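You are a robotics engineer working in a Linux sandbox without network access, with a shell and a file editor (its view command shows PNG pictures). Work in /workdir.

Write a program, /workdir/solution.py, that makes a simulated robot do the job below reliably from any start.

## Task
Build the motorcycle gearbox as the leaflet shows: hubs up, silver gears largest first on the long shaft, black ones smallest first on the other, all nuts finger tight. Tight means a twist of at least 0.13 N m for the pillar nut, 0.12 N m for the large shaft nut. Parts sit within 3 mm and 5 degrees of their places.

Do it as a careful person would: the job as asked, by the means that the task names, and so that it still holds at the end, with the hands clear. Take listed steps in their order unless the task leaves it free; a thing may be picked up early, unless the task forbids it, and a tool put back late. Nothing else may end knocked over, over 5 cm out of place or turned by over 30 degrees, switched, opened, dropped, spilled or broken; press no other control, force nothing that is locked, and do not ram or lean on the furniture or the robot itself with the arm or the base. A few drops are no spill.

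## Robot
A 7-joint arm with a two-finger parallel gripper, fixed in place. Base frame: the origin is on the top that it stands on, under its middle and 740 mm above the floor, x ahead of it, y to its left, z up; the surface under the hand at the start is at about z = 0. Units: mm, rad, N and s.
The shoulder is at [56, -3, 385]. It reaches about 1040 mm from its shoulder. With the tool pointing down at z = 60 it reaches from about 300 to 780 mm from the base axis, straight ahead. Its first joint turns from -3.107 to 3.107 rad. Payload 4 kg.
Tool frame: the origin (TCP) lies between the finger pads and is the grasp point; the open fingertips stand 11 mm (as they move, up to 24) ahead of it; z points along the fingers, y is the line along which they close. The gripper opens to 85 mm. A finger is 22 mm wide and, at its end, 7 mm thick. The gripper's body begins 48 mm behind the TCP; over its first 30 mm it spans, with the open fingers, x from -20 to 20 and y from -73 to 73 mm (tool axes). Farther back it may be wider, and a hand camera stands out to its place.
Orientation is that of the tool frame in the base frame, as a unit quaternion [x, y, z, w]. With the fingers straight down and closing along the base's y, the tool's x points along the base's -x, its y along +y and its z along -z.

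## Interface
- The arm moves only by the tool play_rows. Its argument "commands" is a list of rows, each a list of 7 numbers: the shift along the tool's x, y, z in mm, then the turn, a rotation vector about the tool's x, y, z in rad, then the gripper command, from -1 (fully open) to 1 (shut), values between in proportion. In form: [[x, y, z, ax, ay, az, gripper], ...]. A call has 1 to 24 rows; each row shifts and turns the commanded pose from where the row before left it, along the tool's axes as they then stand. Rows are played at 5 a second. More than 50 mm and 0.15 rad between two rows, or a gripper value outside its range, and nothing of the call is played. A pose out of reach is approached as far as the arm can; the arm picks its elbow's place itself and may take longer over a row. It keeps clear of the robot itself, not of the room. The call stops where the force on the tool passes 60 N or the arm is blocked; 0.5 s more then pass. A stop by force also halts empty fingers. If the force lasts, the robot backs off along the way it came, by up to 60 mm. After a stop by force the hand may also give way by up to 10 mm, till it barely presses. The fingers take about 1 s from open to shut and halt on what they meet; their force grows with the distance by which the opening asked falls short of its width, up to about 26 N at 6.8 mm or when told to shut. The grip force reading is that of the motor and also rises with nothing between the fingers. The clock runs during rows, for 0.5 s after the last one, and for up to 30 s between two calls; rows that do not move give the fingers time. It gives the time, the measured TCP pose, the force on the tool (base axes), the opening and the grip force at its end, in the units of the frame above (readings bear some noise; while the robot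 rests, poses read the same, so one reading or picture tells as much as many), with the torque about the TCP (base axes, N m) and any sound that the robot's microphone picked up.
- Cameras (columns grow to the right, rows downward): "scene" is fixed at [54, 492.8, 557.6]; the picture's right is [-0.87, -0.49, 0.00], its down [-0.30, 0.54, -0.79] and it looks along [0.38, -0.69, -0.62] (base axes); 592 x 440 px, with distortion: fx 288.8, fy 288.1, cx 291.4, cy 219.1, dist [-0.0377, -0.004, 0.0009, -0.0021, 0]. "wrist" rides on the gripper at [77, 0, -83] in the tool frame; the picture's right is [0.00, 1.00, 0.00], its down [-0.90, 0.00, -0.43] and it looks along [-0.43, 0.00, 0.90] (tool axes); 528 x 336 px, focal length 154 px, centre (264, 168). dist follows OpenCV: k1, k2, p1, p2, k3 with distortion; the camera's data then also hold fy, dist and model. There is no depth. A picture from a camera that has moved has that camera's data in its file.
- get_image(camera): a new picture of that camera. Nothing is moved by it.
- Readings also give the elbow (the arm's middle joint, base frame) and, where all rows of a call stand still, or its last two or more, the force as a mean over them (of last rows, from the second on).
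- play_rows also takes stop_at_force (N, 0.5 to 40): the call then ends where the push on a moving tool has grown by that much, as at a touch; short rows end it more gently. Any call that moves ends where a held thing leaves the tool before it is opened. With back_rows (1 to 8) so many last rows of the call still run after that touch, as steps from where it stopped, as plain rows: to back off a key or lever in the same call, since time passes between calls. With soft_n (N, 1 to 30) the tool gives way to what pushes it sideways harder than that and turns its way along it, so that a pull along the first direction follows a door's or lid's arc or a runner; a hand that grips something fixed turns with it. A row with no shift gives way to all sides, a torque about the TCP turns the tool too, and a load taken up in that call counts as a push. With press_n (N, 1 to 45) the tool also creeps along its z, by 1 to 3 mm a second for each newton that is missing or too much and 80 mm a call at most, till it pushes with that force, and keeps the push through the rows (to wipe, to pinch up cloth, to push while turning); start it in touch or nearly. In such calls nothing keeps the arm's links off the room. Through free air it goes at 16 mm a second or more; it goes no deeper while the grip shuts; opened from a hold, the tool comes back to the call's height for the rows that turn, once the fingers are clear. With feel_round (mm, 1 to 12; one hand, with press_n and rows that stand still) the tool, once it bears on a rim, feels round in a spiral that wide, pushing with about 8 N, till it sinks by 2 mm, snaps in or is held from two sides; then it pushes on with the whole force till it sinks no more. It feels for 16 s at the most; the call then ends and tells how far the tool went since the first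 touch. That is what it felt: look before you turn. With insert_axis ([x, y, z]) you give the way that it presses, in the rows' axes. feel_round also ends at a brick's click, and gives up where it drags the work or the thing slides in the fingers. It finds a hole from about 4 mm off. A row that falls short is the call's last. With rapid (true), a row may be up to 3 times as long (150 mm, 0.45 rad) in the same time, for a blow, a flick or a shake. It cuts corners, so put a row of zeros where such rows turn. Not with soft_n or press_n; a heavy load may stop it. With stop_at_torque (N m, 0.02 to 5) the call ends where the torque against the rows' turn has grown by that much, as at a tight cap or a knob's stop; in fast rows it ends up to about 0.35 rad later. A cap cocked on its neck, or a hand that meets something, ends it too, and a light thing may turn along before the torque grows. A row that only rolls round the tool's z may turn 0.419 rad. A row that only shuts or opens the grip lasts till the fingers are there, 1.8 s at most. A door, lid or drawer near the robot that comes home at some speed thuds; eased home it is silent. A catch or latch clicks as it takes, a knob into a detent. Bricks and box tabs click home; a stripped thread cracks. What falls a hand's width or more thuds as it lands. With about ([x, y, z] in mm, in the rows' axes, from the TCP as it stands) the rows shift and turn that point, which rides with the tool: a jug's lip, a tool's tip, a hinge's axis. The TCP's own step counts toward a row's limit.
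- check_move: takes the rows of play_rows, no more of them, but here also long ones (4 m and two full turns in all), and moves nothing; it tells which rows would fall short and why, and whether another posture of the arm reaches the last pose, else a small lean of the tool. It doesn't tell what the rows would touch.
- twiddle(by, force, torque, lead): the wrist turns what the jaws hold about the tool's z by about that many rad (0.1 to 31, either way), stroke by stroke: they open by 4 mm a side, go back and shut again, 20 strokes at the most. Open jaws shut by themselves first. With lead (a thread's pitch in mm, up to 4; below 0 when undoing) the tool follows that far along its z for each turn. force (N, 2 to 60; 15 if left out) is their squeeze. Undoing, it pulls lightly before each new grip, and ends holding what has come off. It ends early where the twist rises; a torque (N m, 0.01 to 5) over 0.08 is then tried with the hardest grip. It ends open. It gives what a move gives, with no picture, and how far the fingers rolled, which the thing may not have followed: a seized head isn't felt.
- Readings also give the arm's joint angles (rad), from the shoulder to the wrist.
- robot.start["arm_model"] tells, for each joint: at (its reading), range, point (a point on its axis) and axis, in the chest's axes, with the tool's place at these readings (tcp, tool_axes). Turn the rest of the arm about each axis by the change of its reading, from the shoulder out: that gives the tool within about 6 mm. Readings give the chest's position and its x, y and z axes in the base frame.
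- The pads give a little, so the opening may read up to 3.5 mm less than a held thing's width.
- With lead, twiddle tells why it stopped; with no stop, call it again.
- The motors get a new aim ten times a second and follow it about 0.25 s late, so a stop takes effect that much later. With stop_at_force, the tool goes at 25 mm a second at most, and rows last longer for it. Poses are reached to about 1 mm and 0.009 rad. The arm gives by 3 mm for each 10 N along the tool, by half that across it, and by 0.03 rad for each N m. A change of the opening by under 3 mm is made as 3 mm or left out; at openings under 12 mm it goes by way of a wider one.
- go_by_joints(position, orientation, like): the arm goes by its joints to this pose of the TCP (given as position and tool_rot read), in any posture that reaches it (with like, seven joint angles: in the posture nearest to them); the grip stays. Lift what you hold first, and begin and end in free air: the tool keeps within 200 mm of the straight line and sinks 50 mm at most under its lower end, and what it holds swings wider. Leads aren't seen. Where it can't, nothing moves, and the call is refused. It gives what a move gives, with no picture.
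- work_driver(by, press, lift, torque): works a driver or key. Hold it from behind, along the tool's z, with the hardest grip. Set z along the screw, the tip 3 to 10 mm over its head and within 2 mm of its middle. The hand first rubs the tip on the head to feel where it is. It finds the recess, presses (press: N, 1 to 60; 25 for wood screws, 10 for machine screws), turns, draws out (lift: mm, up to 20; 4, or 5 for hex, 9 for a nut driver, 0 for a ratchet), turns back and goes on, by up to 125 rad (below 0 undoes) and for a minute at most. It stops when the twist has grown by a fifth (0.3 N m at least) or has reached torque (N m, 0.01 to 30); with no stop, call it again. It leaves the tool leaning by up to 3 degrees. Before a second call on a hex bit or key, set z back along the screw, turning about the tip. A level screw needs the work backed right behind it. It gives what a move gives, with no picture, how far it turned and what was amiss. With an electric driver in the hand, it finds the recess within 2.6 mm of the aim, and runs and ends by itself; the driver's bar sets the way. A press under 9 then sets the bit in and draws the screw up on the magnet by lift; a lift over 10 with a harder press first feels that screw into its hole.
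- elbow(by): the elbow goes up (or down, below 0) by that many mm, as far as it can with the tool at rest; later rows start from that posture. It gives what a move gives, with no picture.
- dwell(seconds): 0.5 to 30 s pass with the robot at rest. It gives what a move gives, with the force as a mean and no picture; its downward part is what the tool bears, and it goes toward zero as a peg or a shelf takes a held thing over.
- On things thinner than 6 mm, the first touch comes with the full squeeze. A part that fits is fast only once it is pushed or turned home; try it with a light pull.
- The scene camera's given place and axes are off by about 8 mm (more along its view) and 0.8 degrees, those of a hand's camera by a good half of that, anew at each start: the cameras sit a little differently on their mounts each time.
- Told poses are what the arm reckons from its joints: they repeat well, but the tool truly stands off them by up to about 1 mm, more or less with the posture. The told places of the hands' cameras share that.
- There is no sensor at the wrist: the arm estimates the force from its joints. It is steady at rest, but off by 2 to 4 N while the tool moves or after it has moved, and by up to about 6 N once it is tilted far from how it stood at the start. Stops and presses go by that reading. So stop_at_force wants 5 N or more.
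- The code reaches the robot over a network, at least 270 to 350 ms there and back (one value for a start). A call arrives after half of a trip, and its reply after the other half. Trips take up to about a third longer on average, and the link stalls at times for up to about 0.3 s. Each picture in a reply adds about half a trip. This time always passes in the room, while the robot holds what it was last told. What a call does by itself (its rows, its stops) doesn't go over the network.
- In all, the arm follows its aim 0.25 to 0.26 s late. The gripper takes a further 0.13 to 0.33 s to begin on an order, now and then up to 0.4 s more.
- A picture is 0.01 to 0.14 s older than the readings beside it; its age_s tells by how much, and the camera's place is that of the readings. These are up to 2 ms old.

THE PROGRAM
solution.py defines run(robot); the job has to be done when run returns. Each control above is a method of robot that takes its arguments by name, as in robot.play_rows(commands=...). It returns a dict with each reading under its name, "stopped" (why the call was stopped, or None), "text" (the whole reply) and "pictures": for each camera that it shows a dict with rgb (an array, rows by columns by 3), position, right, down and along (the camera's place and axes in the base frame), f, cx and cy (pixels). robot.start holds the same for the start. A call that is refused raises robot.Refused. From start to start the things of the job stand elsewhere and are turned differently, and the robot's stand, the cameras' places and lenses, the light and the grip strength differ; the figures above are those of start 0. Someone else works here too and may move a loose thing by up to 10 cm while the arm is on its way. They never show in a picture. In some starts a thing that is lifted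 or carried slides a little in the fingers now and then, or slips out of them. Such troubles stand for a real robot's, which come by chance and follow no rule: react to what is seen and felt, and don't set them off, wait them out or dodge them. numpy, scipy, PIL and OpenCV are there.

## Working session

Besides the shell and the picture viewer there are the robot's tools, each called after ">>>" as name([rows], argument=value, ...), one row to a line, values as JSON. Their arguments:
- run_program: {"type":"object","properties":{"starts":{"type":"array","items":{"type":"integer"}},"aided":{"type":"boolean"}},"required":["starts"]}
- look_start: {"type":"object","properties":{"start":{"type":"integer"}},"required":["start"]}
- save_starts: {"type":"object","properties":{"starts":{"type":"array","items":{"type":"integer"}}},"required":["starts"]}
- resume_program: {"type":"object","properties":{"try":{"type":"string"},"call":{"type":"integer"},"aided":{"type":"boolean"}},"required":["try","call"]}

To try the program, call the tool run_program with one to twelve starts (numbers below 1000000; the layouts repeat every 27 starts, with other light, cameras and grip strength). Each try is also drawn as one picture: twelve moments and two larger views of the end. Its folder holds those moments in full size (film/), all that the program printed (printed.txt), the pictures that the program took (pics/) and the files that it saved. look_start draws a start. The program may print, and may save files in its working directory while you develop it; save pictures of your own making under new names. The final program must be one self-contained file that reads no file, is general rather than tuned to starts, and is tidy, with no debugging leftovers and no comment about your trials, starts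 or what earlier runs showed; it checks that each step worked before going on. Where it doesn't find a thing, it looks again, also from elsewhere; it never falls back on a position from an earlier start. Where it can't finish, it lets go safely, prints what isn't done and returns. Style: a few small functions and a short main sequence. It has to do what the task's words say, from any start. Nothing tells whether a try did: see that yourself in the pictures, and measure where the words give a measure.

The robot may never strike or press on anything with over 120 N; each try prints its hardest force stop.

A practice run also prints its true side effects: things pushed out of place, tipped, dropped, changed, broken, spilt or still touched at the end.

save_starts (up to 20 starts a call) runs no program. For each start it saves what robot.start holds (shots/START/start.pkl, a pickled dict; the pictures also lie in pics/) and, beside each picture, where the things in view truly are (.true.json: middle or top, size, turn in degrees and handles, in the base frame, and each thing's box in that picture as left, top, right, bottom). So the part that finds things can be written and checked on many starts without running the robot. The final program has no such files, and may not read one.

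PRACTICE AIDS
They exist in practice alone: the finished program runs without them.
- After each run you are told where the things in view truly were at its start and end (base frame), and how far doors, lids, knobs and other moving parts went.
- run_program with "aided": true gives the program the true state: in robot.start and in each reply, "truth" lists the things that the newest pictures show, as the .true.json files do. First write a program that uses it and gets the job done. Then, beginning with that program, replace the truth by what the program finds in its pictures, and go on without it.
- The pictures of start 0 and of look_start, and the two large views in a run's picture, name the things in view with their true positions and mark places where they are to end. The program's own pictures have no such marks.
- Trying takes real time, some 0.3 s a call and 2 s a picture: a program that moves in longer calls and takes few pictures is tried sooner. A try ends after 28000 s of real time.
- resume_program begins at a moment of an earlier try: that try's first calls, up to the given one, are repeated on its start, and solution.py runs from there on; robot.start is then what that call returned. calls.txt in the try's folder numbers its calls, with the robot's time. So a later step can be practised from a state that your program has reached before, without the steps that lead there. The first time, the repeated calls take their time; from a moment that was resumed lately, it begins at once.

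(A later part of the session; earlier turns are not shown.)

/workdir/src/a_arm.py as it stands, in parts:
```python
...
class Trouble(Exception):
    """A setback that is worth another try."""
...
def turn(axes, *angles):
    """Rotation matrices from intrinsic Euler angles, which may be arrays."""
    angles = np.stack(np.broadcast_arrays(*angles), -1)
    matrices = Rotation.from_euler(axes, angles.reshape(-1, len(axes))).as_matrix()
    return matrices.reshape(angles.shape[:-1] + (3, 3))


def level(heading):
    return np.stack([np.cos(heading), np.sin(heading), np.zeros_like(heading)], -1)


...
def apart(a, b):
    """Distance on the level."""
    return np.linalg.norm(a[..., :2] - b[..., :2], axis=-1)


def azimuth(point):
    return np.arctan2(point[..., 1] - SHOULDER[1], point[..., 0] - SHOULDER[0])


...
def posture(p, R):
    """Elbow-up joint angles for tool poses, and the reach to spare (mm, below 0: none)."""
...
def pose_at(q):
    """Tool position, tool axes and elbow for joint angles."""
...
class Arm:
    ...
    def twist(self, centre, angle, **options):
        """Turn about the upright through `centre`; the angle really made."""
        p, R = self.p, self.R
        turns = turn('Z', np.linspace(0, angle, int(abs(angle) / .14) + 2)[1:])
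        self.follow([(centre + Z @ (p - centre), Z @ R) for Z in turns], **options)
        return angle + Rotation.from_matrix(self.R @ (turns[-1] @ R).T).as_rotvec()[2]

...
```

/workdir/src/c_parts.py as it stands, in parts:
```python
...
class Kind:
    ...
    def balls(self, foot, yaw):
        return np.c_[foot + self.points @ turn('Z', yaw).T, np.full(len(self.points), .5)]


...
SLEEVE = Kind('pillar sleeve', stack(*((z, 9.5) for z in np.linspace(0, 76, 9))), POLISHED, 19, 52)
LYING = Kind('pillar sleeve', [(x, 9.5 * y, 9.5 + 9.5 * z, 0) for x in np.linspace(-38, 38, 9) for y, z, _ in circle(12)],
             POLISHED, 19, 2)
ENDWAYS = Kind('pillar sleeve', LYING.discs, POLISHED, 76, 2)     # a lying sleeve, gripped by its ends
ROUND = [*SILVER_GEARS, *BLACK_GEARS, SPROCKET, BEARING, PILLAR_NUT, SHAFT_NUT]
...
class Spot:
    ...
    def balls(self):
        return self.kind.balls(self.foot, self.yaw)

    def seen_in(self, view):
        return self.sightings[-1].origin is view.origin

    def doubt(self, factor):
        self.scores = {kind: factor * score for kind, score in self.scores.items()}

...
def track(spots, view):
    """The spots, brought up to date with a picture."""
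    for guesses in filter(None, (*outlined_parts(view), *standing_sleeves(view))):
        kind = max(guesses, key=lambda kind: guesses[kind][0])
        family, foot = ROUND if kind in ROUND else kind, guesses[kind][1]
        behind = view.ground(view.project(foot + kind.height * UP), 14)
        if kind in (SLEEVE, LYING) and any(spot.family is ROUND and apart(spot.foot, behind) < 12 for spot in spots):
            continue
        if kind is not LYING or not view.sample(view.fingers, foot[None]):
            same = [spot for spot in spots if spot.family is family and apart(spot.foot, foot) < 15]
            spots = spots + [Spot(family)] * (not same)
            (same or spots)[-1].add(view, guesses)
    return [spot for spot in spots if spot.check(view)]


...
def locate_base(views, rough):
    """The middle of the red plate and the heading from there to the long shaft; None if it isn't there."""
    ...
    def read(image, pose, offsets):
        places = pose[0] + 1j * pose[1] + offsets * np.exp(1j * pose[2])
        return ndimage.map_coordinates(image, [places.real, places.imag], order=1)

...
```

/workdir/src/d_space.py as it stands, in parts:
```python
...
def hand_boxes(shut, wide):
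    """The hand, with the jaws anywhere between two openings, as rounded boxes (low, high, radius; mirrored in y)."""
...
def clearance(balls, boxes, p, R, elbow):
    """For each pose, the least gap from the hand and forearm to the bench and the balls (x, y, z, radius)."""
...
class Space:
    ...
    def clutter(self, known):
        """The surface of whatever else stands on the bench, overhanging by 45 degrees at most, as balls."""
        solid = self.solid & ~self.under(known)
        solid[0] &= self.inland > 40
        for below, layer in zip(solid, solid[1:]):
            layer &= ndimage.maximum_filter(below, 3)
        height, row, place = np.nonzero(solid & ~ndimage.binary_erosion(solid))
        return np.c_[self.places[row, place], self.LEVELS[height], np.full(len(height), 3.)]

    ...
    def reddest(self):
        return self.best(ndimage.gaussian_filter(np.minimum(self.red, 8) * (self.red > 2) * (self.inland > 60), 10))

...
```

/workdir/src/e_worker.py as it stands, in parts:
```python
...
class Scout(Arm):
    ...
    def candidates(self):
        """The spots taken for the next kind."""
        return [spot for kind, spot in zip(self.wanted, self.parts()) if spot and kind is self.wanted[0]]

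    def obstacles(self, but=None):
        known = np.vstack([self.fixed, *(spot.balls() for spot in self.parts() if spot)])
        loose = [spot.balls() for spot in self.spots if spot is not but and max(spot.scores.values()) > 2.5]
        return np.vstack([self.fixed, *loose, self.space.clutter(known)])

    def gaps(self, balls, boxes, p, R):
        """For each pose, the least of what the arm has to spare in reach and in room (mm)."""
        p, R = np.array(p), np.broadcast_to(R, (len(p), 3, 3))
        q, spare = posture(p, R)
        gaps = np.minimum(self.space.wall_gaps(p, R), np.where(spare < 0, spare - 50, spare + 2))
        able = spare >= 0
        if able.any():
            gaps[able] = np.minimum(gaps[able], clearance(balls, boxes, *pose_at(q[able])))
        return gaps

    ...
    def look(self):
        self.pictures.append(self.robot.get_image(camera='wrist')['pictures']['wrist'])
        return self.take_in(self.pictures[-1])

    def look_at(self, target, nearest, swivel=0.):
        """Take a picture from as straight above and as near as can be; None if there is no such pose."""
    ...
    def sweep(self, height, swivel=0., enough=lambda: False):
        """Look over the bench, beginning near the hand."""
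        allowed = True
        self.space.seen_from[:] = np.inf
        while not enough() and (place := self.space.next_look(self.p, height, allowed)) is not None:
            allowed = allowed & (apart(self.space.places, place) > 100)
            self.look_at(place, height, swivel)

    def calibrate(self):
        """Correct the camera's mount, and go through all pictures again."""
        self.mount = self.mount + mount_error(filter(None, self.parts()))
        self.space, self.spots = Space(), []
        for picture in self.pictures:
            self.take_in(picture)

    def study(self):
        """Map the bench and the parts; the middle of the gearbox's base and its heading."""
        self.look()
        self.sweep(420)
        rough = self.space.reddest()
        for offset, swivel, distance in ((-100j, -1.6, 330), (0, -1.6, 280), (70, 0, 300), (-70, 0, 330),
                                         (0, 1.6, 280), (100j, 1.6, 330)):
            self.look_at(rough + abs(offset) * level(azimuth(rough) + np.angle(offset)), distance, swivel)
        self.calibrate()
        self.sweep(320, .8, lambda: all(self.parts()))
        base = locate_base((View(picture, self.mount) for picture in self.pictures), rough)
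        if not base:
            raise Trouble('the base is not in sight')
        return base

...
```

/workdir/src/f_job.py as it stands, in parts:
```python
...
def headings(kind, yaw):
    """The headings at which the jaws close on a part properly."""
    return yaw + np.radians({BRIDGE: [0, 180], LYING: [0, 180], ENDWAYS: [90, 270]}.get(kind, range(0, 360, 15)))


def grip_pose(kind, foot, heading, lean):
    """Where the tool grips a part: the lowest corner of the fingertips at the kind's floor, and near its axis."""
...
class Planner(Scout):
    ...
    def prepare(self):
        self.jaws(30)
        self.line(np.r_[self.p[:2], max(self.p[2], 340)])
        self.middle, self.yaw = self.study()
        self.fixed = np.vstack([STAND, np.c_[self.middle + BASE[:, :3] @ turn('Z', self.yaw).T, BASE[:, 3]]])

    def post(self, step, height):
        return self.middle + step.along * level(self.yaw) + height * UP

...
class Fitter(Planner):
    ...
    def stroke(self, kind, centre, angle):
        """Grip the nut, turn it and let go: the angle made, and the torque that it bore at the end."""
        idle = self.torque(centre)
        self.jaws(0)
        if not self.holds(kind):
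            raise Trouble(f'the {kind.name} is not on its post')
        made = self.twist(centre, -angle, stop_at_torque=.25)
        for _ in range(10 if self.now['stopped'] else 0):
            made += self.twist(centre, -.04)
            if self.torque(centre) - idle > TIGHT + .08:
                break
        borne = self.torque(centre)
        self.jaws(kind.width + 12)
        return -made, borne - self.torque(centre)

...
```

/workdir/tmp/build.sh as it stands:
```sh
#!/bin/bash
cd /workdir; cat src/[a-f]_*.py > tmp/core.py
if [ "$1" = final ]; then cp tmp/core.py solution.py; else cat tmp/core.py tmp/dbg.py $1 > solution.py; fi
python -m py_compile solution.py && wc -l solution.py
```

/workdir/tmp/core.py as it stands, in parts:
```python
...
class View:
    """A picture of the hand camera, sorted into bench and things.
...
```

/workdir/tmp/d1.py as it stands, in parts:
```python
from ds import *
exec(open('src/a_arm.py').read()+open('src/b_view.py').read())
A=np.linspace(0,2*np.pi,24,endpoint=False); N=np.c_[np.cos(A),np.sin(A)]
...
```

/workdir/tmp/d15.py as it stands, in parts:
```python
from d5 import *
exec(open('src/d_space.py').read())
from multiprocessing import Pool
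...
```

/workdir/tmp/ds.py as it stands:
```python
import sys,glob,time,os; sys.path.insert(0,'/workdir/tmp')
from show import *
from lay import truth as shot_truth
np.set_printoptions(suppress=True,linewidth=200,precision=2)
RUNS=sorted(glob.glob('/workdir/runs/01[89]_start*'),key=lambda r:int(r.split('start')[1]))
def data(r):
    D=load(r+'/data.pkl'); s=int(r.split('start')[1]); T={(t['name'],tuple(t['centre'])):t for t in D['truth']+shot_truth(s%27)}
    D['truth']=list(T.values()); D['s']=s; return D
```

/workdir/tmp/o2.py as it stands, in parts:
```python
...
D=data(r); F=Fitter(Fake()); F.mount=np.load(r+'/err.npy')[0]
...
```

View /workdir/tmp/a.png

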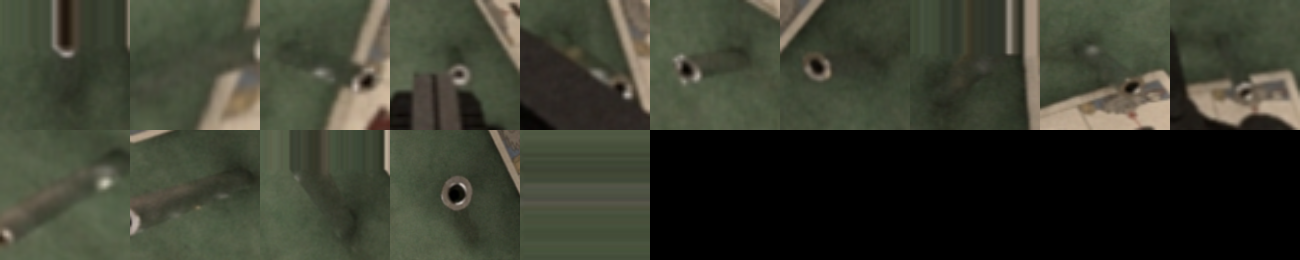

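```bash
cd /workdir; cat > tmp/ed.py <<'E'
def sub(f,pairs):
    f='/workdir/src/'+f; s=open(f).read()
    for a,b in pairs:
        if isinstance(a,tuple): i=s.index(a[0]); a=s[i:s.index(a[1],i) if a[1] else None]
        assert a in s,a
        s=s.replace(a,b)
    open(f,'w').write(s)
E
cd tmp; python - <<'E'
from ed import sub
sub('c_parts.py',[("""        if kind in (SLEEVE, LYING) and any(spot.family is ROUND and apart(spot.foot, behind) < 12 for spot in spots):
""","""        if kind in (SLEEVE, LYING) and any(spot.family is ROUND and len(spot.sightings) > 2 and apart(spot.foot, behind) < 12
                                           for spot in spots):
""")])
sub('e_worker.py',[(("    def obstacles(self","    def gaps(self"),'''    def obstacles(self, but=None):
        parts = [spot for spot in self.parts() if spot]
        clutter = self.space.clutter(np.vstack([self.fixed, *(spot.balls() for spot in parts)]))
        return np.vstack([self.fixed, clutter, *(spot.balls() for spot in parts if spot is not but)])

'''),
(("    def study(self",None),'''    def confirm(self, spot, swivel):
        """Take a close look at a spot; whether it shows."""
        view = self.look_at(spot.foot, 170 + spot.kind.radius + spot.kind.height, swivel)
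        if not (view and spot.seen_in(view)):
            spot.doubt(.5)
        return view and spot.seen_in(view)

    def study(self):
        """Map the bench and the parts; the middle of the gearbox's base and its heading."""
        self.look()
        self.sweep(420)
        rough = self.space.reddest()
        for offset, swivel, distance in ((-100j, -1.6, 330), (0, -1.6, 280), (70, 0, 300), (-70, 0, 330),
                                         (0, 1.6, 280), (100j, 1.6, 330)):
            self.look_at(rough + abs(offset) * level(azimuth(rough) + np.angle(offset)), distance, swivel)
        self.calibrate()
        base = locate_base((View(picture, self.mount) for picture in self.pictures), rough)
        if not base:
            raise Trouble('the base is not in sight')
        return base

    def take_stock(self):
        """Look for missing parts and check the doubtful ones, so that none is in the way unawares."""
        for swivel in 0, 1.2, -1.2:
            self.sweep(320, swivel, lambda: all(self.parts()))
            for spot in filter(None, self.parts()):
                if spot.scores[spot.kind] < 15:
                    self.confirm(spot, swivel)

    def find(self):
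        """The spot of the next part, fresh from a close look."""
        for swivel in 0, 0, 1.2, -1.2, .6, -.6:
            self.sweep(320, swivel, self.candidates)
            spot = max(self.candidates(), key=lambda spot: (spot.kind.height, spot.scores[spot.kind]), default=None)
            if not spot:
                break
            if self.confirm(spot, swivel) and spot in self.candidates():
                return spot
        raise Trouble(f'the {self.wanted[0].name} is not in sight')
''')])
sub('f_job.py',[("""BASE[:, 3]]])

    def post""","""BASE[:, 3]]])
        self.take_stock()

    def post""")])
sub('d_space.py',[("""        solid[0] &= self.inland > 40
""","""        solid[0] &= self.inland > 40
        solid &= self.inland > 0
""")])
E
cd ..; tmp/build.sh; cat >> tmp/o2.py <<'E'
h=headings(ENDWAYS,spot.yaw)[0]; p,R=grip_pose(ENDWAYS,spot.foot,h,np.radians(55)); near=balls[apart(balls,p)<250]; q,_=posture(p[None],R[None])
g=np.array([clearance(b[None],hand_boxes(76,88),*pose_at(q))[0] for b in near]); print(len(balls),p,np.c_[near,g][np.argsort(g)[:8]])
cv2.imwrite('tmp/b.png',[w for w in D['views'] if w['tag'][0]=='pillar sleeve' and w['tag'][1][0]>900][0]['pic']['rgb'][...,::-1])
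E
python tmp/o2.py | grep -v "^\[221"
```

```text
1087 solution.py
[[925.0, 335.0, 9.0], [713.0, 88.0, 38.0]]
True [926.3  334.91   0.  ] 48.99489252293425 [(491, 13), (435, 13), (683, 13), (565, 10), (565, 13), (556, 12), (223, 13)]
False [713.04  87.99   0.  ] 52.48144217327726 [(480, 10), (361, 12), (253, 12), (183, 12)]
True [ 552.76 -223.05    0.  ] 6.58927297054971 [(396, 11)]
True [ 462.55 -145.15    0.  ] 3.0882791975036676 [(517, 9)]
[41.75 45.  ] [-10.33  23.2   55.38  -3.44   1.3 ] [101.72 133.49 165.26 101.72 101.72] [-12.27   5.97  24.35  18.3   -5.3 ] [ 0.26  1.65  0.    0.28 -0.63  0.57  0.89]
[41.75 52.  ] [ 6.57 43.24 78.86 15.23 21.72] [103.48 138.88 174.29 103.48 103.48] [-12.19   2.36  20.78  14.34   9.61] [ 0.24  1.65  0.    0.39 -1.01  0.45  1.27]
[41.75 58.  ] [16.45 54.95 92.61 26.77 34.93] [104.91 143.01 180.94 104.91 104.91] [-14.77  -0.12  13.56  10.31  20.24] [ 0.23  1.64  0.    0.51 -1.49  0.42  1.77]
[41.75 61.  ] [19.69 58.78 97.08 30.88 39.92] [105.59 144.89 182.73 105.59 105.59] [-14.85  -5.1   10.67   8.3   25.57] [ 0.22  1.65  0.    0.55  1.44 -0.44 -1.17]
22113 [920.83 330.02  18.96] [[852.   352.    36.     3.   -14.77]
 [860.   360.    36.     3.   -10.45]
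 [860.   352.    28.     3.   -10.23]
 [836.   344.    44.     3.   -10.09]
 [844.   352.    44.     3.    -9.45]
 [852.   360.    36.     3.    -8.8 ]
 [844.   344.    36.     3.    -8.42]
 [860.   368.    36.     3.    -6.09]]
```

View /workdir/tmp/b.png

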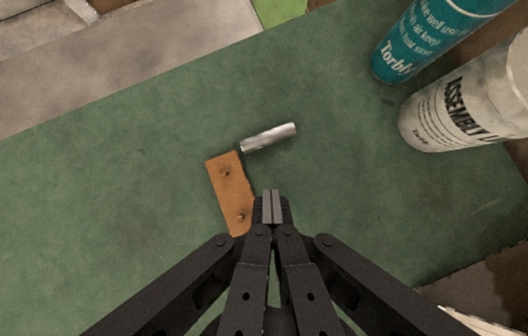

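```bash
cd /workdir/tmp; python - <<'E'
from ed import sub
sub('c_parts.py',[("POLISHED, 76, 2)","POLISHED, 76, 7)")])
sub('a_arm.py',[("return angle + Rotation.from_matrix(self.R @ (turns[-1] @ R).T).as_rotvec()[2]","return angle / 2 + Rotation.from_matrix(self.R @ (turn('Z', angle / 2) @ R).T).as_rotvec()[2]")])
sub('f_job.py',[("range(10 if self.now","range(15 if self.now")])
E
cd ..; tmp/build.sh; export OMP_NUM_THREADS=1; python tmp/o1.py 126 118
```

```text
1087 solution.py
118 base r=241 walls=10 nb=16838 t=9 |0 l-8 d38 |1 l0 d18 |2 l-15 d18 |3 l-22 d0 |4 l-8 d0 |5 l0 d0 |6 l-8 d0 |7 l0 d0 |8L l58 d0 GAPS -6,6 r=595 |9 l0 d0 |10 l8 d0 |11 l8 d10 |12 l0 d10 |13 l8 d0 scr l-15 s60 g3 |14 l0 d0 scr l0 s180 g2 |15 l8 d0 |16 l8 d0 scr l-8 s120 g3 t=21
126 base r=414 walls=5 nb=22239 t=9 |0 l0 d38 |1 l0 d18 |2 l-15 d18 |3 l0 d0 |4 l8 d0 |5 l0 d0 |6 l0 d0 |7 l0 d0 |8 l0 d0 |9L l45 d0 GAPS -206,6 r=929 SHIFT 76 -9 l52 to [398. 381.  24.] |10 l0 d0 |11 l-8 d10 |12 l0 d10 |13 l0 d0 scr l0 s180 g2 |14 l-15 d0 scr l0 s180 g2 |15 l-8 d0 |16 l0 d0 scr l0 s180 g2 t=30
```

>>> run_program(starts=[136,139,141,142,145,147,148,151,153,156,157,159])

```text
start 136: the program ran to its end; ended at 939 s after 443 calls; force stops 0; side effects: none; picture: runs/022_start136/film.png
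truly, at the start (base frame, mm): largest silver gear middle [324.0, -270.0, 9.0], turned -103.0 degrees; smallest black gear middle [360.0, -159.0, 9.0], turned 23.0 degrees; large silver gear middle [163.0, -307.0, 9.0], turned 89.0 degrees; small black gear middle [755.0, 52.0, 9.0], turned -89.0 degrees; small silver gear middle [-6.0, -164.0, 9.0], turned -69.0 degrees; large black gear middle [469.0, 40.0, 9.0], turned 115.0 degrees; smallest silver gear middle [88.0, -376.0, 9.0], turned -122.0 degrees; largest black gear middle [191.0, 126.0, 9.0], turned 127.0 degrees; pillar sleeve middle [584.0, 194.0, 38.0], turned 64.0 degrees; red shaft bearing middle [434.0, -52.0, 5.0], turned -91.0 degrees; pillar sleeve middle [514.0, 200.0, 38.0], turned 147.0 degrees; red shaft bearing middle [106.0, -237.0, 5.0], turned -74.0 degrees; bearing bridge middle [608.0, 258.0, 6.0], turned -69.0 degrees; front sprocket middle [313.0, -498.0, 8.0], turned 40.0 degrees; pillar nut middle [248.0, -232.0, 6.0], turned 104.0 degrees; large shaft nut middle [213.0, -362.0, 6.0], turned 139.0 degrees
truly, at the end (base frame, mm): largest silver gear middle [303.0, -50.0, 32.0], turned -35.0 degrees; large silver gear middle [304.0, -50.0, 50.0], turned 135.0 degrees; small black gear middle [412.0, -286.0, 18.0], turned 88.0 degrees; small silver gear middle [-6.0, -164.0, 9.0], turned -69.0 degrees; large black gear middle [469.0, 40.0, 9.0], turned 115.0 degrees; smallest silver gear middle [88.0, -376.0, 9.0], turned -122.0 degrees; largest black gear middle [191.0, 126.0, 9.0], turned 127.0 degrees; pillar sleeve middle [584.0, 194.0, 38.0], turned 64.0 degrees; red shaft bearing middle [434.0, -52.0, 5.0], turned -91.0 degrees; pillar sleeve middle [514.0, 200.0, 38.0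], turned 147.0 degrees; red shaft bearing middle [106.0, -237.0, 5.0], turned -74.0 degrees; bearing bridge middle [608.0, 258.0, 6.0], turned -69.0 degrees; front sprocket middle [313.0, -498.0, 8.0], turned 40.0 degrees; pillar nut middle [797.0, 176.0, 6.0], turned -102.0 degrees; pillar nut middle [248.0, -232.0, 6.0], turned 104.0 degrees; large shaft nut middle [213.0, -362.0, 6.0], turned 139.0 degrees
Stopped: the small black gear is not in sight. Not done: small black gear, small silver gear, large black gear, smallest silver gear, largest black gear, pillar sleeve, pillar sleeve, bearing bridge, shaft bearing, shaft bearing, pillar nut, pillar nut, front sprocket, large shaft nut

start 139: the program ran to its end; ended at 1832 s after 849 calls; force stops 0; side effects: none; picture: runs/022_start139/film.png
truly, at the start (base frame, mm): largest silver gear middle [298.0, -302.0, 9.0], turned -55.0 degrees; smallest black gear middle [171.0, 13.0, 9.0], turned 88.0 degrees; large silver gear middle [162.0, -216.0, 9.0], turned 42.0 degrees; small black gear middle [790.0, 210.0, 9.0], turned 123.0 degrees; small silver gear middle [306.0, -466.0, 9.0], turned -30.0 degrees; large black gear middle [452.0, -84.0, 9.0], turned 42.0 degrees; smallest silver gear middle [333.0, -201.0, 9.0], turned -160.0 degrees; largest black gear middle [445.0, 150.0, 9.0], turned 5.0 degrees; pillar sleeve middle [513.0, 188.0, 38.0], turned -169.0 degrees; red shaft bearing middle [152.0, -401.0, 5.0], turned -76.0 degrees; pillar sleeve middle [576.0, 198.0, 38.0], turned -36.0 degrees; red shaft bearing middle [148.0, -478.0, 5.0], turned 111.0 degrees; bearing bridge middle [269.0, 156.0, 6.0], turned 134.0 degrees; front sprocket middle [-2.0, -360.0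, 8.0], turned -61.0 degrees; pillar nut middle [682.0, 60.0, 6.0], turned 126.0 degrees; pillar nut middle [279.0, -227.0, 6.0], turned -109.0 degrees
truly, at the end (base frame, mm): largest silver gear middle [268.0, -85.0, 32.0], turned 123.0 degrees; large silver gear middle [268.0, -85.0, 50.0], turned 124.0 degrees; small silver gear middle [268.0, -86.0, 68.0], turned 176.0 degrees; pillar sleeve middle [233.0, -120.0, 58.0], turned 175.0 degrees; pillar sleeve middle [333.0, -21.0, 58.0], turned -35.0 degrees; red shaft bearing middle [298.0, -56.0, 104.0], turned -129.0 degrees; bearing bridge middle [283.0, -71.0, 102.0], turned -135.0 degrees; front sprocket middle [268.0, -86.0, 117.0], turned 128.0 degrees; pillar nut middle [332.0, -21.0, 113.0], turned 7.0 degrees; pillar nut middle [233.0, -120.0, 113.0], turned 105.0 degrees; large shaft nut middle [268.0, -85.0, 131.0], turned -165.0 degrees; leaflet middle [532.0, -296.0, 133.0], turned -137.0 degrees
The gearbox is built.

start 141: the program ran to its end; ended at 1741 s after 779 calls; force stops 0; side effects: none; picture: runs/022_start141/film.png
truly, at the start (base frame, mm): largest silver gear middle [373.0, -263.0, 9.0], turned 0.0 degrees; smallest black gear middle [441.0, 305.0, 9.0], turned 159.0 degrees; large silver gear middle [352.0, 29.0, 9.0], turned 165.0 degrees; small black gear middle [246.0, 444.0, 9.0], turned -86.0 degrees; small silver gear middle [243.0, -97.0, 9.0], turned -174.0 degrees; large black gear middle [443.0, 518.0, 9.0], turned 150.0 degrees; smallest silver gear middle [201.0, -311.0, 9.0], turned -157.0 degrees; largest black gear middle [204.0, 304.0, 9.0], turned -123.0 degrees; pillar sleeve middle [139.0, 415.0, 38.0], turned 144.0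 degrees; red shaft bearing middle [357.0, 123.0, 5.0], turned -118.0 degrees; pillar sleeve middle [376.0, 583.0, 38.0], turned -17.0 degrees; red shaft bearing middle [332.0, -360.0, 5.0], turned 101.0 degrees; bearing bridge middle [317.0, 319.0, 6.0], turned -75.0 degrees; front sprocket middle [486.0, -180.0, 8.0], turned -5.0 degrees; pillar nut middle [95.0, 375.0, 6.0], turned 97.0 degrees; pillar nut middle [419.0, -57.0, 6.0], turned 65.0 degrees
truly, at the end (base frame, mm): largest silver gear middle [250.0, 79.0, 32.0], turned 49.0 degrees; large silver gear middle [250.0, 79.0, 50.0], turned -140.0 degrees; small silver gear middle [250.0, 79.0, 68.0], turned -76.0 degrees; largest black gear middle [250.0, 121.0, 86.0], turned -119.0 degrees; pillar sleeve middle [249.0, 30.0, 58.0], turned 130.0 degrees; pillar sleeve middle [250.0, 170.0, 58.0], turned -167.0 degrees; red shaft bearing middle [250.0, 121.0, 104.0], turned 69.0 degrees; bearing bridge middle [250.0, 100.0, 102.0], turned -90.0 degrees; front sprocket middle [250.0, 79.0, 117.0], turned -4.0 degrees; pillar nut middle [250.0, 170.0, 113.0], turned 54.0 degrees; pillar nut middle [250.0, 30.0, 113.0], turned -137.0 degrees; large shaft nut middle [250.0, 79.0, 131.0], turned 96.0 degrees; leaflet middle [583.0, 110.0, 133.0], turned -92.0 degrees
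The gearbox is built.

start 142: the program ran to its end; ended at 670 s after 296 calls; force stops 0; side effects: none; picture: runs/022_start142/film.png
truly, at the start (base frame, mm): largest silver gear middle [307.0, -245.0, 9.0], turned -16.0 degrees; smallest black gear middle [284.0, 82.0, 9.0], turned 152.0 degrees; large silver gear middle [149.0, -154.0, 9.0], turned 48.0 degrees; small black gear middle [386.0, -87.0, 9.0], turned 65.0 degrees; small silver gear middle [352.0, -165.0, 9.0], turned -124.0 degrees; large black gear middle [335.0, 173.0, 9.0], turned 131.0 degrees; smallest silver gear middle [179.0, -299.0, 9.0], turned -84.0 degrees; largest black gear middle [554.0, 122.0, 9.0], turned 55.0 degrees; pillar sleeve middle [682.0, 29.0, 9.0], turned 73.0 degrees; red shaft bearing middle [456.0, -118.0, 5.0], turned -108.0 degrees; pillar sleeve middle [357.0, 115.0, 38.0], turned 49.0 degrees; red shaft bearing middle [59.0, -251.0, 5.0], turned -9.0 degrees; bearing bridge middle [579.0, 2.0, 6.0], turned -131.0 degrees; front sprocket middle [228.0, -392.0, 8.0], turned -44.0 degrees; pillar nut middle [433.0, 79.0, 6.0], turned 50.0 degrees; pillar nut middle [102.0, -446.0, 6.0], turned 79.0 degrees
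truly, at the end (base frame, mm): largest silver gear middle [303.0, -50.0, 32.0], turned 17.0 degrees; large silver gear middle [304.0, -50.0, 50.0], turned 116.0 degrees; small silver gear middle [303.0, -50.0, 68.0], turned -73.0 degrees; smallest silver gear middle [303.0, -50.0, 86.0], turned -6.0 degrees; largest black gear middle [333.0, -21.0, 86.0], turned 62.0 degrees; pillar sleeve middle [368.0, 14.0, 58.0], turned 56.0 degrees; red shaft bearing middle [456.0, -118.0, 5.0], turned -108.0 degrees; pillar sleeve middle [269.0, -85.0, 58.0], turned 49.0 degrees; red shaft bearing middle [59.0, -251.0, 5.0], turned -9.0 degrees; bearing bridge middle [579.0, 2.0, 6.0], turned -131.0 degrees; front sprocket middle [228.0, -392.0, 8.0], turned -44.0 degrees; pillar nut middle [433.0, 79.0, 6.0], turned 50.0 degrees; pillar nut middle [102.0, -446.0, 6.0], turned 79.0 degrees; large shaft nut middle [31.0, -326.0, 6.0], turned 123.0 degrees
Stopped: the pillar sleeve is out of reach. Not done: pillar sleeve, bearing bridge, shaft bearing, shaft bearing, pillar nut, pillar nut, front sprocket, large shaft nut

start 145: the program ran to its end; ended at 1144 s after 441 calls; force stops 0; side effects: none; picture: runs/022_start145/film.png
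truly, at the start (base frame, mm): largest silver gear middle [180.0, -224.0, 9.0], turned -133.0 degrees; smallest black gear middle [348.0, 139.0, 9.0], turned 65.0 degrees; large silver gear middle [308.0, -32.0, 9.0], turned 102.0 degrees; small black gear middle [534.0, 461.0, 9.0], turned 88.0 degrees; small silver gear middle [433.0, 144.0, 9.0], turned -108.0 degrees; large black gear middle [84.0, 482.0, 9.0], turned -90.0 degrees; smallest silver gear middle [403.0, -314.0, 9.0], turned 22.0 degrees; largest black gear middle [230.0, 524.0, 9.0], turned -132.0 degrees; pillar sleeve middle [421.0, 421.0, 50.0], turned 98.0 degrees; red shaft bearing middle [436.0, 2.0, 5.0], turned -124.0 degrees; pillar sleeve middle [485.0, 417.0, 10.0], turned 77.0 degrees; red shaft bearing middle [410.0, -113.0, 5.0], turned -79.0 degrees; bearing bridge middle [377.0, 369.0, 6.0], turned -137.0 degrees; front sprocket middle [316.0, -161.0, 8.0], turned -55.0 degrees; pillar nut middle [392.0, 222.0, 6.0], turned 172.0 degrees; pillar nut middle [208.0, -316.0, 6.0], turned -53.0 degrees
truly, at the end (base frame, mm): largest silver gear middle [250.0, 129.0, 32.0], turned -18.0 degrees; large silver gear middle [250.0, 129.0, 50.0], turned 175.0 degrees; small black gear middle [250.0, 171.0, 50.0], turned 29.0 degrees; small silver gear middle [250.0, 129.0, 68.0], turned -169.0 degrees; large black gear middle [250.0, 171.0, 68.0], turned -105.0 degrees; smallest silver gear middle [250.0, 129.0, 86.0], turned 101.0 degrees; largest black gear middle [250.0, 171.0, 86.0], turned -149.0 degrees; pillar sleeve middle [250.0, 80.0, 58.0], turned 113.0 degrees; red shaft bearing middle [436.0, 2.0, 5.0], turned -124.0 degrees; pillar sleeve middle [250.0, 220.0, 58.0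], turned -143.0 degrees; red shaft bearing middle [410.0, -113.0, 5.0], turned -79.0 degrees; bearing bridge middle [377.0, 369.0, 6.0], turned -137.0 degrees; front sprocket middle [316.0, -161.0, 8.0], turned -55.0 degrees; pillar nut middle [392.0, 222.0, 6.0], turned 172.0 degrees; large shaft nut middle [339.0, -289.0, 6.0], turned 131.0 degrees; leaflet middle [590.0, 42.0, 133.0], turned -90.0 degrees
Stopped: the pillar sleeve is not in sight. Not done: pillar sleeve, bearing bridge, shaft bearing, shaft bearing, pillar nut, pillar nut, front sprocket, large shaft nut

start 147: the program ran to its end; ended at 1119 s after 482 calls; force stops 0; side effects: none; picture: runs/022_start147/film.png
truly, at the start (base frame, mm): largest silver gear middle [389.0, 410.0, 9.0], turned 31.0 degrees; smallest black gear middle [-75.0, 341.0, 9.0], turned -164.0 degrees; large silver gear middle [776.0, 203.0, 9.0], turned -72.0 degrees; small black gear middle [57.0, 434.0, 9.0], turned -177.0 degrees; small silver gear middle [378.0, 104.0, 9.0], turned -110.0 degrees; large black gear middle [221.0, 232.0, 9.0], turned 163.0 degrees; smallest silver gear middle [851.0, 227.0, 9.0], turned 69.0 degrees; largest black gear middle [182.0, 93.0, 9.0], turned -78.0 degrees; pillar sleeve middle [292.0, 365.0, 38.0], turned 29.0 degrees; red shaft bearing middle [567.0, 321.0, 5.0], turned -26.0 degrees; pillar sleeve middle [134.0, 247.0, 9.0], turned -6.0 degrees; red shaft bearing middle [651.0, 395.0, 5.0], turned -76.0 degrees; bearing bridge middle [179.0, 314.0, 6.0], turned 2.0 degrees; front sprocket middle [686.0, 473.0, 8.0], turned -86.0 degrees; pillar nut middle [266.0, 411.0, 6.0], turned 24.0 degrees; large shaft nut middle [566.0, 403.0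, 6.0], turned -42.0 degrees
truly, at the end (base frame, mm): largest silver gear middle [421.0, 250.0, 32.0], turned 43.0 degrees; large silver gear middle [421.0, 250.0, 50.0], turned -47.0 degrees; small black gear middle [379.0, 250.0, 50.0], turned 88.0 degrees; small silver gear middle [421.0, 250.0, 68.0], turned -107.0 degrees; large black gear middle [379.0, 250.0, 68.0], turned 128.0 degrees; smallest silver gear middle [421.0, 250.0, 86.0], turned 91.0 degrees; largest black gear middle [379.0, 250.0, 86.0], turned -107.0 degrees; pillar sleeve middle [470.0, 250.0, 58.0], turned -1.0 degrees; red shaft bearing middle [567.0, 321.0, 5.0], turned -26.0 degrees; pillar sleeve middle [330.0, 250.0, 58.0], turned -46.0 degrees; red shaft bearing middle [651.0, 395.0, 5.0], turned -76.0 degrees; bearing bridge middle [179.0, 314.0, 6.0], turned 2.0 degrees; front sprocket middle [686.0, 473.0, 8.0], turned -86.0 degrees; pillar nut middle [266.0, 411.0, 6.0], turned 24.0 degrees; large shaft nut middle [566.0, 403.0, 6.0], turned -42.0 degrees; leaflet middle [392.0, 581.0, 133.0], turned -4.0 degrees
Stopped: the pillar sleeve is not in sight. Not done: pillar sleeve, bearing bridge, shaft bearing, shaft bearing, pillar nut, pillar nut, front sprocket, large shaft nut

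start 148: the program ran to its end; ended at 1490 s after 654 calls; force stops 0; side effects: none; picture: runs/022_start148/film.png
truly, at the start (base frame, mm): largest silver gear middle [519.0, 8.0, 9.0], turned -163.0 degrees; smallest black gear middle [436.0, 72.0, 9.0], turned -43.0 degrees; large silver gear middle [407.0, -217.0, 9.0], turned 116.0 degrees; small black gear middle [374.0, 157.0, 9.0], turned -81.0 degrees; small silver gear middle [830.0, -156.0, 9.0], turned 11.0 degrees; large black gear middle [151.0, -88.0, 9.0], turned 21.0 degrees; smallest silver gear middle [537.0, -145.0, 9.0], turned -78.0 degrees; largest black gear middle [137.0, 267.0, 9.0], turned -98.0 degrees; pillar sleeve middle [159.0, 112.0, 38.0], turned -58.0 degrees; red shaft bearing middle [787.0, -284.0, 5.0], turned 1.0 degrees; pillar sleeve middle [301.0, 349.0, 38.0], turned 30.0 degrees; red shaft bearing middle [604.0, -300.0, 5.0], turned -159.0 degrees; bearing bridge middle [253.0, 234.0, 6.0], turned 42.0 degrees; front sprocket middle [718.0, -120.0, 8.0], turned -79.0 degrees; pillar nut middle [401.0, 320.0, 6.0], turned -84.0 degrees; pillar nut middle [604.0, -201.0, 6.0], turned 71.0 degrees
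truly, at the end (base frame, mm): largest silver gear middle [404.0, -50.0, 32.0], turned -178.0 degrees; smallest black gear middle [374.0, -20.0, 32.0], turned -59.0 degrees; large silver gear middle [404.0, -50.0, 50.0], turned 142.0 degrees; small black gear middle [374.0, -21.0, 50.0], turned -155.0 degrees; small silver gear middle [404.0, -50.0, 68.0], turned 167.0 degrees; red shaft bearing middle [374.0, -20.0, 104.0], turned 0.0 degrees; pillar sleeve middle [339.0, 14.0, 58.0], turned -75.0 degrees; bearing bridge middle [389.0, -36.0, 102.0], turned -45.0 degrees; front sprocket middle [404.0, -50.0, 117.0], turned -72.0 degrees; pillar nut middle [438.0, -85.0, 113.0], turned 86.0 degrees; pillar nut middle [339.0, 14.0, 113.0], turned 25.0 degrees; large shaft nut middle [404.0, -50.0, 131.0], turned -146.0 degrees; leaflet middle [651.0, 171.0, 133.0], turned -45.0 degrees
The gearbox is built.

start 151: the program ran to its end; ended at 547 s after 238 calls; force stops 0; side effects: none; picture: runs/022_start151/film.png
truly, at the start (base frame, mm): largest silver gear middle [242.0, -146.0, 9.0], turned -172.0 degrees; smallest black gear middle [402.0, -206.0, 9.0], turned 126.0 degrees; large silver gear middle [496.0, -53.0, 9.0], turned 12.0 degrees; small black gear middle [679.0, -384.0, 9.0], turned 55.0 degrees; small silver gear middle [500.0, -332.0, 9.0], turned -56.0 degrees; large black gear middle [892.0, -486.0, 9.0], turned 57.0 degrees; smallest silver gear middle [190.0, -231.0, 9.0], turned -125.0 degrees; largest black gear middle [987.0, -44.0, 9.0], turned -113.0 degrees; pillar sleeve middle [910.0, -191.0, 38.0], turned 90.0 degrees; red shaft bearing middle [168.0, -327.0, 5.0], turned 161.0 degrees; pillar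 sleeve middle [863.0, -175.0, 38.0], turned -42.0 degrees; red shaft bearing middle [326.0, -220.0, 5.0], turned -147.0 degrees; bearing bridge middle [716.0, -296.0, 6.0], turned 12.0 degrees; front sprocket middle [338.0, -346.0, 8.0], turned 73.0 degrees; pillar nut middle [590.0, -89.0, 6.0], turned -179.0 degrees; pillar nut middle [342.0, -147.0, 6.0], turned -78.0 degrees
truly, at the end (base frame, mm): 
Stopped: the fingers met something on their way to the large black gear. Not done: large black gear, smallest silver gear, largest black gear, pillar sleeve, pillar sleeve, bearing bridge, shaft bearing, shaft bearing, pillar nut, pillar nut, front sprocket, large shaft nut

start 153: the program ran to its end; ended at 1055 s after 440 calls; force stops 0; side effects: none; picture: runs/022_start153/film.png
truly, at the start (base frame, mm): largest silver gear middle [217.0, -241.0, 9.0], turned -173.0 degrees; smallest black gear middle [539.0, 54.0, 9.0], turned 54.0 degrees; large silver gear middle [230.0, -97.0, 9.0], turned 31.0 degrees; small black gear middle [425.0, 336.0, 9.0], turned 165.0 degrees; small silver gear middle [288.0, -19.0, 9.0], turned -125.0 degrees; large black gear middle [620.0, 23.0, 9.0], turned 29.0 degrees; smallest silver gear middle [372.0, -44.0, 9.0], turned 8.0 degrees; largest black gear middle [369.0, 292.0, 9.0], turned -50.0 degrees; pillar sleeve middle [925.0, 335.0, 9.0], turned 42.0 degrees; red shaft bearing middle [488.0, -57.0, 5.0], turned 123.0 degrees; pillar sleeve middle [713.0, 88.0, 38.0], turned 126.0 degrees; red shaft bearing middle [584.0, -38.0, 5.0], turned -85.0 degrees; bearing bridge middle [595.0, 321.0, 6.0], turned -48.0 degrees; front sprocket middle [454.0, -266.0, 8.0], turned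 -61.0 degrees; pillar nut middle [328.0, 132.0, 6.0], turned 83.0 degrees; pillar nut middle [517.0, -106.0, 6.0], turned -60.0 degrees
truly, at the end (base frame, mm): largest silver gear middle [445.0, 91.0, 32.0], turned -102.0 degrees; large silver gear middle [444.0, 91.0, 50.0], turned 74.0 degrees; small silver gear middle [444.0, 92.0, 68.0], turned 133.0 degrees; smallest silver gear middle [445.0, 91.0, 86.0], turned 26.0 degrees; largest black gear middle [474.0, 121.0, 86.0], turned -81.0 degrees; pillar sleeve middle [510.0, 156.0, 58.0], turned -76.0 degrees; red shaft bearing middle [488.0, -57.0, 5.0], turned 123.0 degrees; pillar sleeve middle [410.0, 57.0, 58.0], turned 96.0 degrees; red shaft bearing middle [584.0, -38.0, 5.0], turned -85.0 degrees; bearing bridge middle [595.0, 321.0, 6.0], turned -48.0 degrees; front sprocket middle [454.0, -266.0, 8.0], turned -61.0 degrees; pillar nut middle [328.0, 132.0, 6.0], turned 83.0 degrees; pillar nut middle [517.0, -106.0, 6.0], turned -60.0 degrees; large shaft nut middle [418.0, -146.0, 6.0], turned 84.0 degrees
Stopped: the pillar sleeve is out of reach. Not done: pillar sleeve, bearing bridge, shaft bearing, shaft bearing, pillar nut, pillar nut, front sprocket, large shaft nut

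start 156: the program ran to its end; ended at 425 s after 207 calls; force stops 0; side effects: gb gear20 is still touched; picture: runs/022_start156/film.png
truly, at the start (base frame, mm): largest silver gear middle [470.0, 163.0, 9.0], turned 151.0 degrees; smallest black gear middle [-37.0, 285.0, 9.0], turned 134.0 degrees; large silver gear middle [228.0, 25.0, 9.0], turned 169.0 degrees; small black gear middle [111.0, 619.0, 9.0], turned -58.0 degrees; small silver gear middle [298.0, -62.0, 9.0], turned 78.0 degrees; large black gear middle [-138.0, 382.0, 9.0], turned -57.0 degrees; smallest silver gear middle [429.0, -51.0, 9.0], turned -149.0 degrees; largest black gear middle [235.0, 329.0, 9.0], turned -118.0 degrees; pillar sleeve middle [63.0, 425.0, 38.0], turned 104.0 degrees; red shaft bearing middle [327.0, 50.0, 5.0], turned -43.0 degrees; pillar sleeve middle [61.0, 391.0, 10.0], turned 63.0 degrees; red shaft bearing middle [285.0, 126.0, 5.0], turned 59.0 degrees; bearing bridge middle [126.0, 443.0, 6.0], turned -50.0 degrees; front sprocket middle [568.0, 73.0, 8.0], turned 31.0 degrees; pillar nut middle [146.0, 332.0, 6.0], turned 63.0 degrees; pillar nut middle [288.0, 255.0, 6.0], turned 52.0 degrees
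truly, at the end (base frame, mm): largest silver gear middle [157.0, 197.0, 32.0], turned -117.0 degrees; large silver gear middle [156.0, 197.0, 50.0], turned 148.0 degrees; small black gear middle [127.0, 227.0, 50.0], turned 171.0 degrees; small silver gear middle [156.0, 198.0, 68.0], turned -151.0 degrees; large black gear middle [127.0, 227.0, 108.0], turned -75.0 degrees; smallest silver gear middle [429.0, -51.0, 9.0], turned -149.0 degrees; largest black gear middle [235.0, 329.0, 9.0], turned -118.0 degrees; pillar sleeve middle [63.0, 425.0, 38.0], turned 104.0 degrees; red shaft bearing middle [327.0, 50.0, 5.0], turned -43.0 degrees; pillar sleeve middle [61.0, 391.0, 10.0], turned 63.0 degrees; red shaft bearing middle [285.0, 126.0, 5.0], turned 59.0 degrees; bearing bridge middle [126.0, 443.0, 6.0], turned -50.0 degrees; front sprocket middle [568.0, 73.0, 8.0], turned 31.0 degrees; pillar nut middle [146.0, 332.0, 6.0], turned 63.0 degrees; pillar nut middle [288.0, 255.0, 6.0], turned 52.0 degrees; large shaft nut middle [347.0, -14.0, 6.0], turned 177.0 degrees
Stopped: the large black gear does not go down to its seat. Not done: large black gear, smallest silver gear, largest black gear, pillar sleeve, pillar sleeve, bearing bridge, shaft bearing, shaft bearing, pillar nut, pillar nut, front sprocket, large shaft nut

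start 157: the program ran to its end; ended at 1104 s after 453 calls; force stops 0; side effects: none; picture: runs/022_start157/film.png
truly, at the start (base frame, mm): largest silver gear middle [278.0, -458.0, 9.0], turned 41.0 degrees; smallest black gear middle [629.0, 47.0, 9.0], turned -114.0 degrees; large silver gear middle [27.0, -208.0, 9.0], turned 132.0 degrees; small black gear middle [327.0, 241.0, 9.0], turned -88.0 degrees; small silver gear middle [83.0, -421.0, 9.0], turned 130.0 degrees; large black gear middle [714.0, 81.0, 9.0], turned 64.0 degrees; smallest silver gear middle [226.0, -258.0, 9.0], turned -44.0 degrees; largest black gear middle [508.0, 109.0, 9.0], turned 124.0 degrees; pillar sleeve middle [552.0, 1.0, 50.0], turned -3.0 degrees; red shaft bearing middle [345.0, -173.0, 5.0], turned -4.0 degrees; pillar sleeve middle [397.0, -23.0, 44.0], turned -56.0 degrees; red shaft bearing middle [303.0, -286.0, 5.0], turned -131.0 degrees; bearing bridge middle [524.0, -36.0, 6.0], turned 42.0 degrees; front sprocket middle [174.0, -173.0, 8.0], turned 66.0 degrees; pillar nut middle [337.0, 117.0, 6.0], turned -87.0 degrees; pillar nut middle [119.0, -262.0, 6.0], turned -71.0 degrees
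truly, at the end (base frame, mm): largest silver gear middle [303.0, -50.0, 32.0], turned -150.0 degrees; large silver gear middle [303.0, -50.0, 50.0], turned -128.0 degrees; small silver gear middle [303.0, -50.0, 68.0], turned -138.0 degrees; smallest silver gear middle [303.0, -50.0, 86.0], turned 2.0 degrees; largest black gear middle [333.0, -21.0, 86.0], turned 129.0 degrees; pillar sleeve middle [552.0, 1.0, 50.0], turned -3.0 degrees; red shaft bearing middle [345.0, -173.0, 5.0], turned -4.0 degrees; pillar sleeve middle [268.0, -85.0, 58.0], turned -26.0 degrees; red shaft bearing middle [303.0, -286.0, 5.0], turned -131.0 degrees; bearing bridge middle [524.0, -36.0, 6.0], turned 42.0 degrees; front sprocket middle [174.0, -173.0, 8.0], turned 66.0 degrees; pillar nut middle [337.0, 117.0, 6.0], turned -87.0 degrees; pillar nut middle [119.0, -262.0, 6.0], turned -71.0 degrees; large shaft nut middle [238.0, -323.0, 6.0], turned -158.0 degrees; leaflet middle [596.0, -213.0, 133.0], turned -139.0 degrees; assembly lube tub middle [891.0, -14.0, 52.0], turned -118.0 degrees
Stopped: the pillar sleeve is not in sight. Not done: pillar sleeve, bearing bridge, shaft bearing, shaft bearing, pillar nut, pillar nut, front sprocket, large shaft nut

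start 159: the program ran to its end; ended at 2279 s after 940 calls; force stops 0; side effects: none; picture: runs/022_start159/film.png
truly, at the start (base frame, mm): largest silver gear middle [419.0, -189.0, 9.0], turned -129.0 degrees; smallest black gear middle [202.0, 259.0, 9.0], turned 150.0 degrees; large silver gear middle [211.0, -92.0, 9.0], turned -124.0 degrees; small black gear middle [264.0, 499.0, 9.0], turned 11.0 degrees; small silver gear middle [322.0, -208.0, 9.0], turned 80.0 degrees; large black gear middle [270.0, 433.0, 9.0], turned 177.0 degrees; smallest silver gear middle [201.0, -362.0, 9.0], turned 156.0 degrees; largest black gear middle [510.0, 425.0, 9.0], turned 31.0 degrees; pillar sleeve middle [159.0, 411.0, 38.0], turned -99.0 degrees; red shaft bearing middle [384.0, -42.0, 5.0], turned -40.0 degrees; pillar sleeve middle [144.0, 277.0, 38.0], turned 71.0 degrees; red shaft bearing middle [76.0, -258.0, 5.0], turned -51.0 degrees; bearing bridge middle [365.0, 278.0, 6.0], turned -85.0 degrees; front sprocket middle [303.0, -84.0, 8.0], turned -3.0 degrees; pillar nut middle [258.0, 264.0, 6.0], turned 61.0 degrees; pillar nut middle [362.0, -293.0, 6.0], turned -74.0 degrees
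truly, at the end (base frame, mm): largest silver gear middle [250.0, 79.0, 32.0], turned -23.0 degrees; large silver gear middle [250.0, 79.0, 50.0], turned -49.0 degrees; small black gear middle [250.0, 121.0, 50.0], turned 35.0 degrees; small silver gear middle [250.0, 79.0, 68.0], turned -172.0 degrees; large black gear middle [250.0, 121.0, 68.0], turned -152.0 degrees; largest black gear middle [250.0, 121.0, 86.0], turned -48.0 degrees; pillar sleeve middle [250.0, 170.0, 58.0], turned -113.0 degrees; pillar sleeve middle [250.0, 30.0, 58.0], turned 56.0 degrees; red shaft bearing middle [250.0, 121.0, 104.0], turned 84.0 degrees; bearing bridge middle [250.0, 100.0, 102.0], turned -90.0 degrees; front sprocket middle [250.0, 79.0, 117.0], turned 166.0 degrees; pillar nut middle [250.0, 170.0, 113.0], turned 27.0 degrees; pillar nut middle [250.0, 30.0, 113.0], turned 83.0 degrees; large shaft nut middle [131.0, -126.0, 6.0], turned -65.0 degrees
Stopped: the large shaft nut is not in sight. Not done: large shaft nut
```

```bash
cd /workdir; ls; ls runs | tail -30; wc -l src/*
```

```text
__pycache__
pics
runs
shots
solution.py
src
start0
tmp
016_start109
016_start122
017_start122
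018_start112
018_start121
018_start130
019_start109
019_start111
019_start114
019_start115
019_start116
019_start118
019_start120
019_start124
019_start126
020_start115
021_start135
021_start138
022_start136
022_start139
022_start141
022_start142
022_start145
022_start147
022_start148
022_start151
022_start153
022_start156
022_start157
022_start159
  149 src/a_arm.py
   53 src/b_view.py
  254 src/c_parts.py
  127 src/d_space.py
  147 src/e_worker.py
  297 src/f_job.py
 1027 total
```

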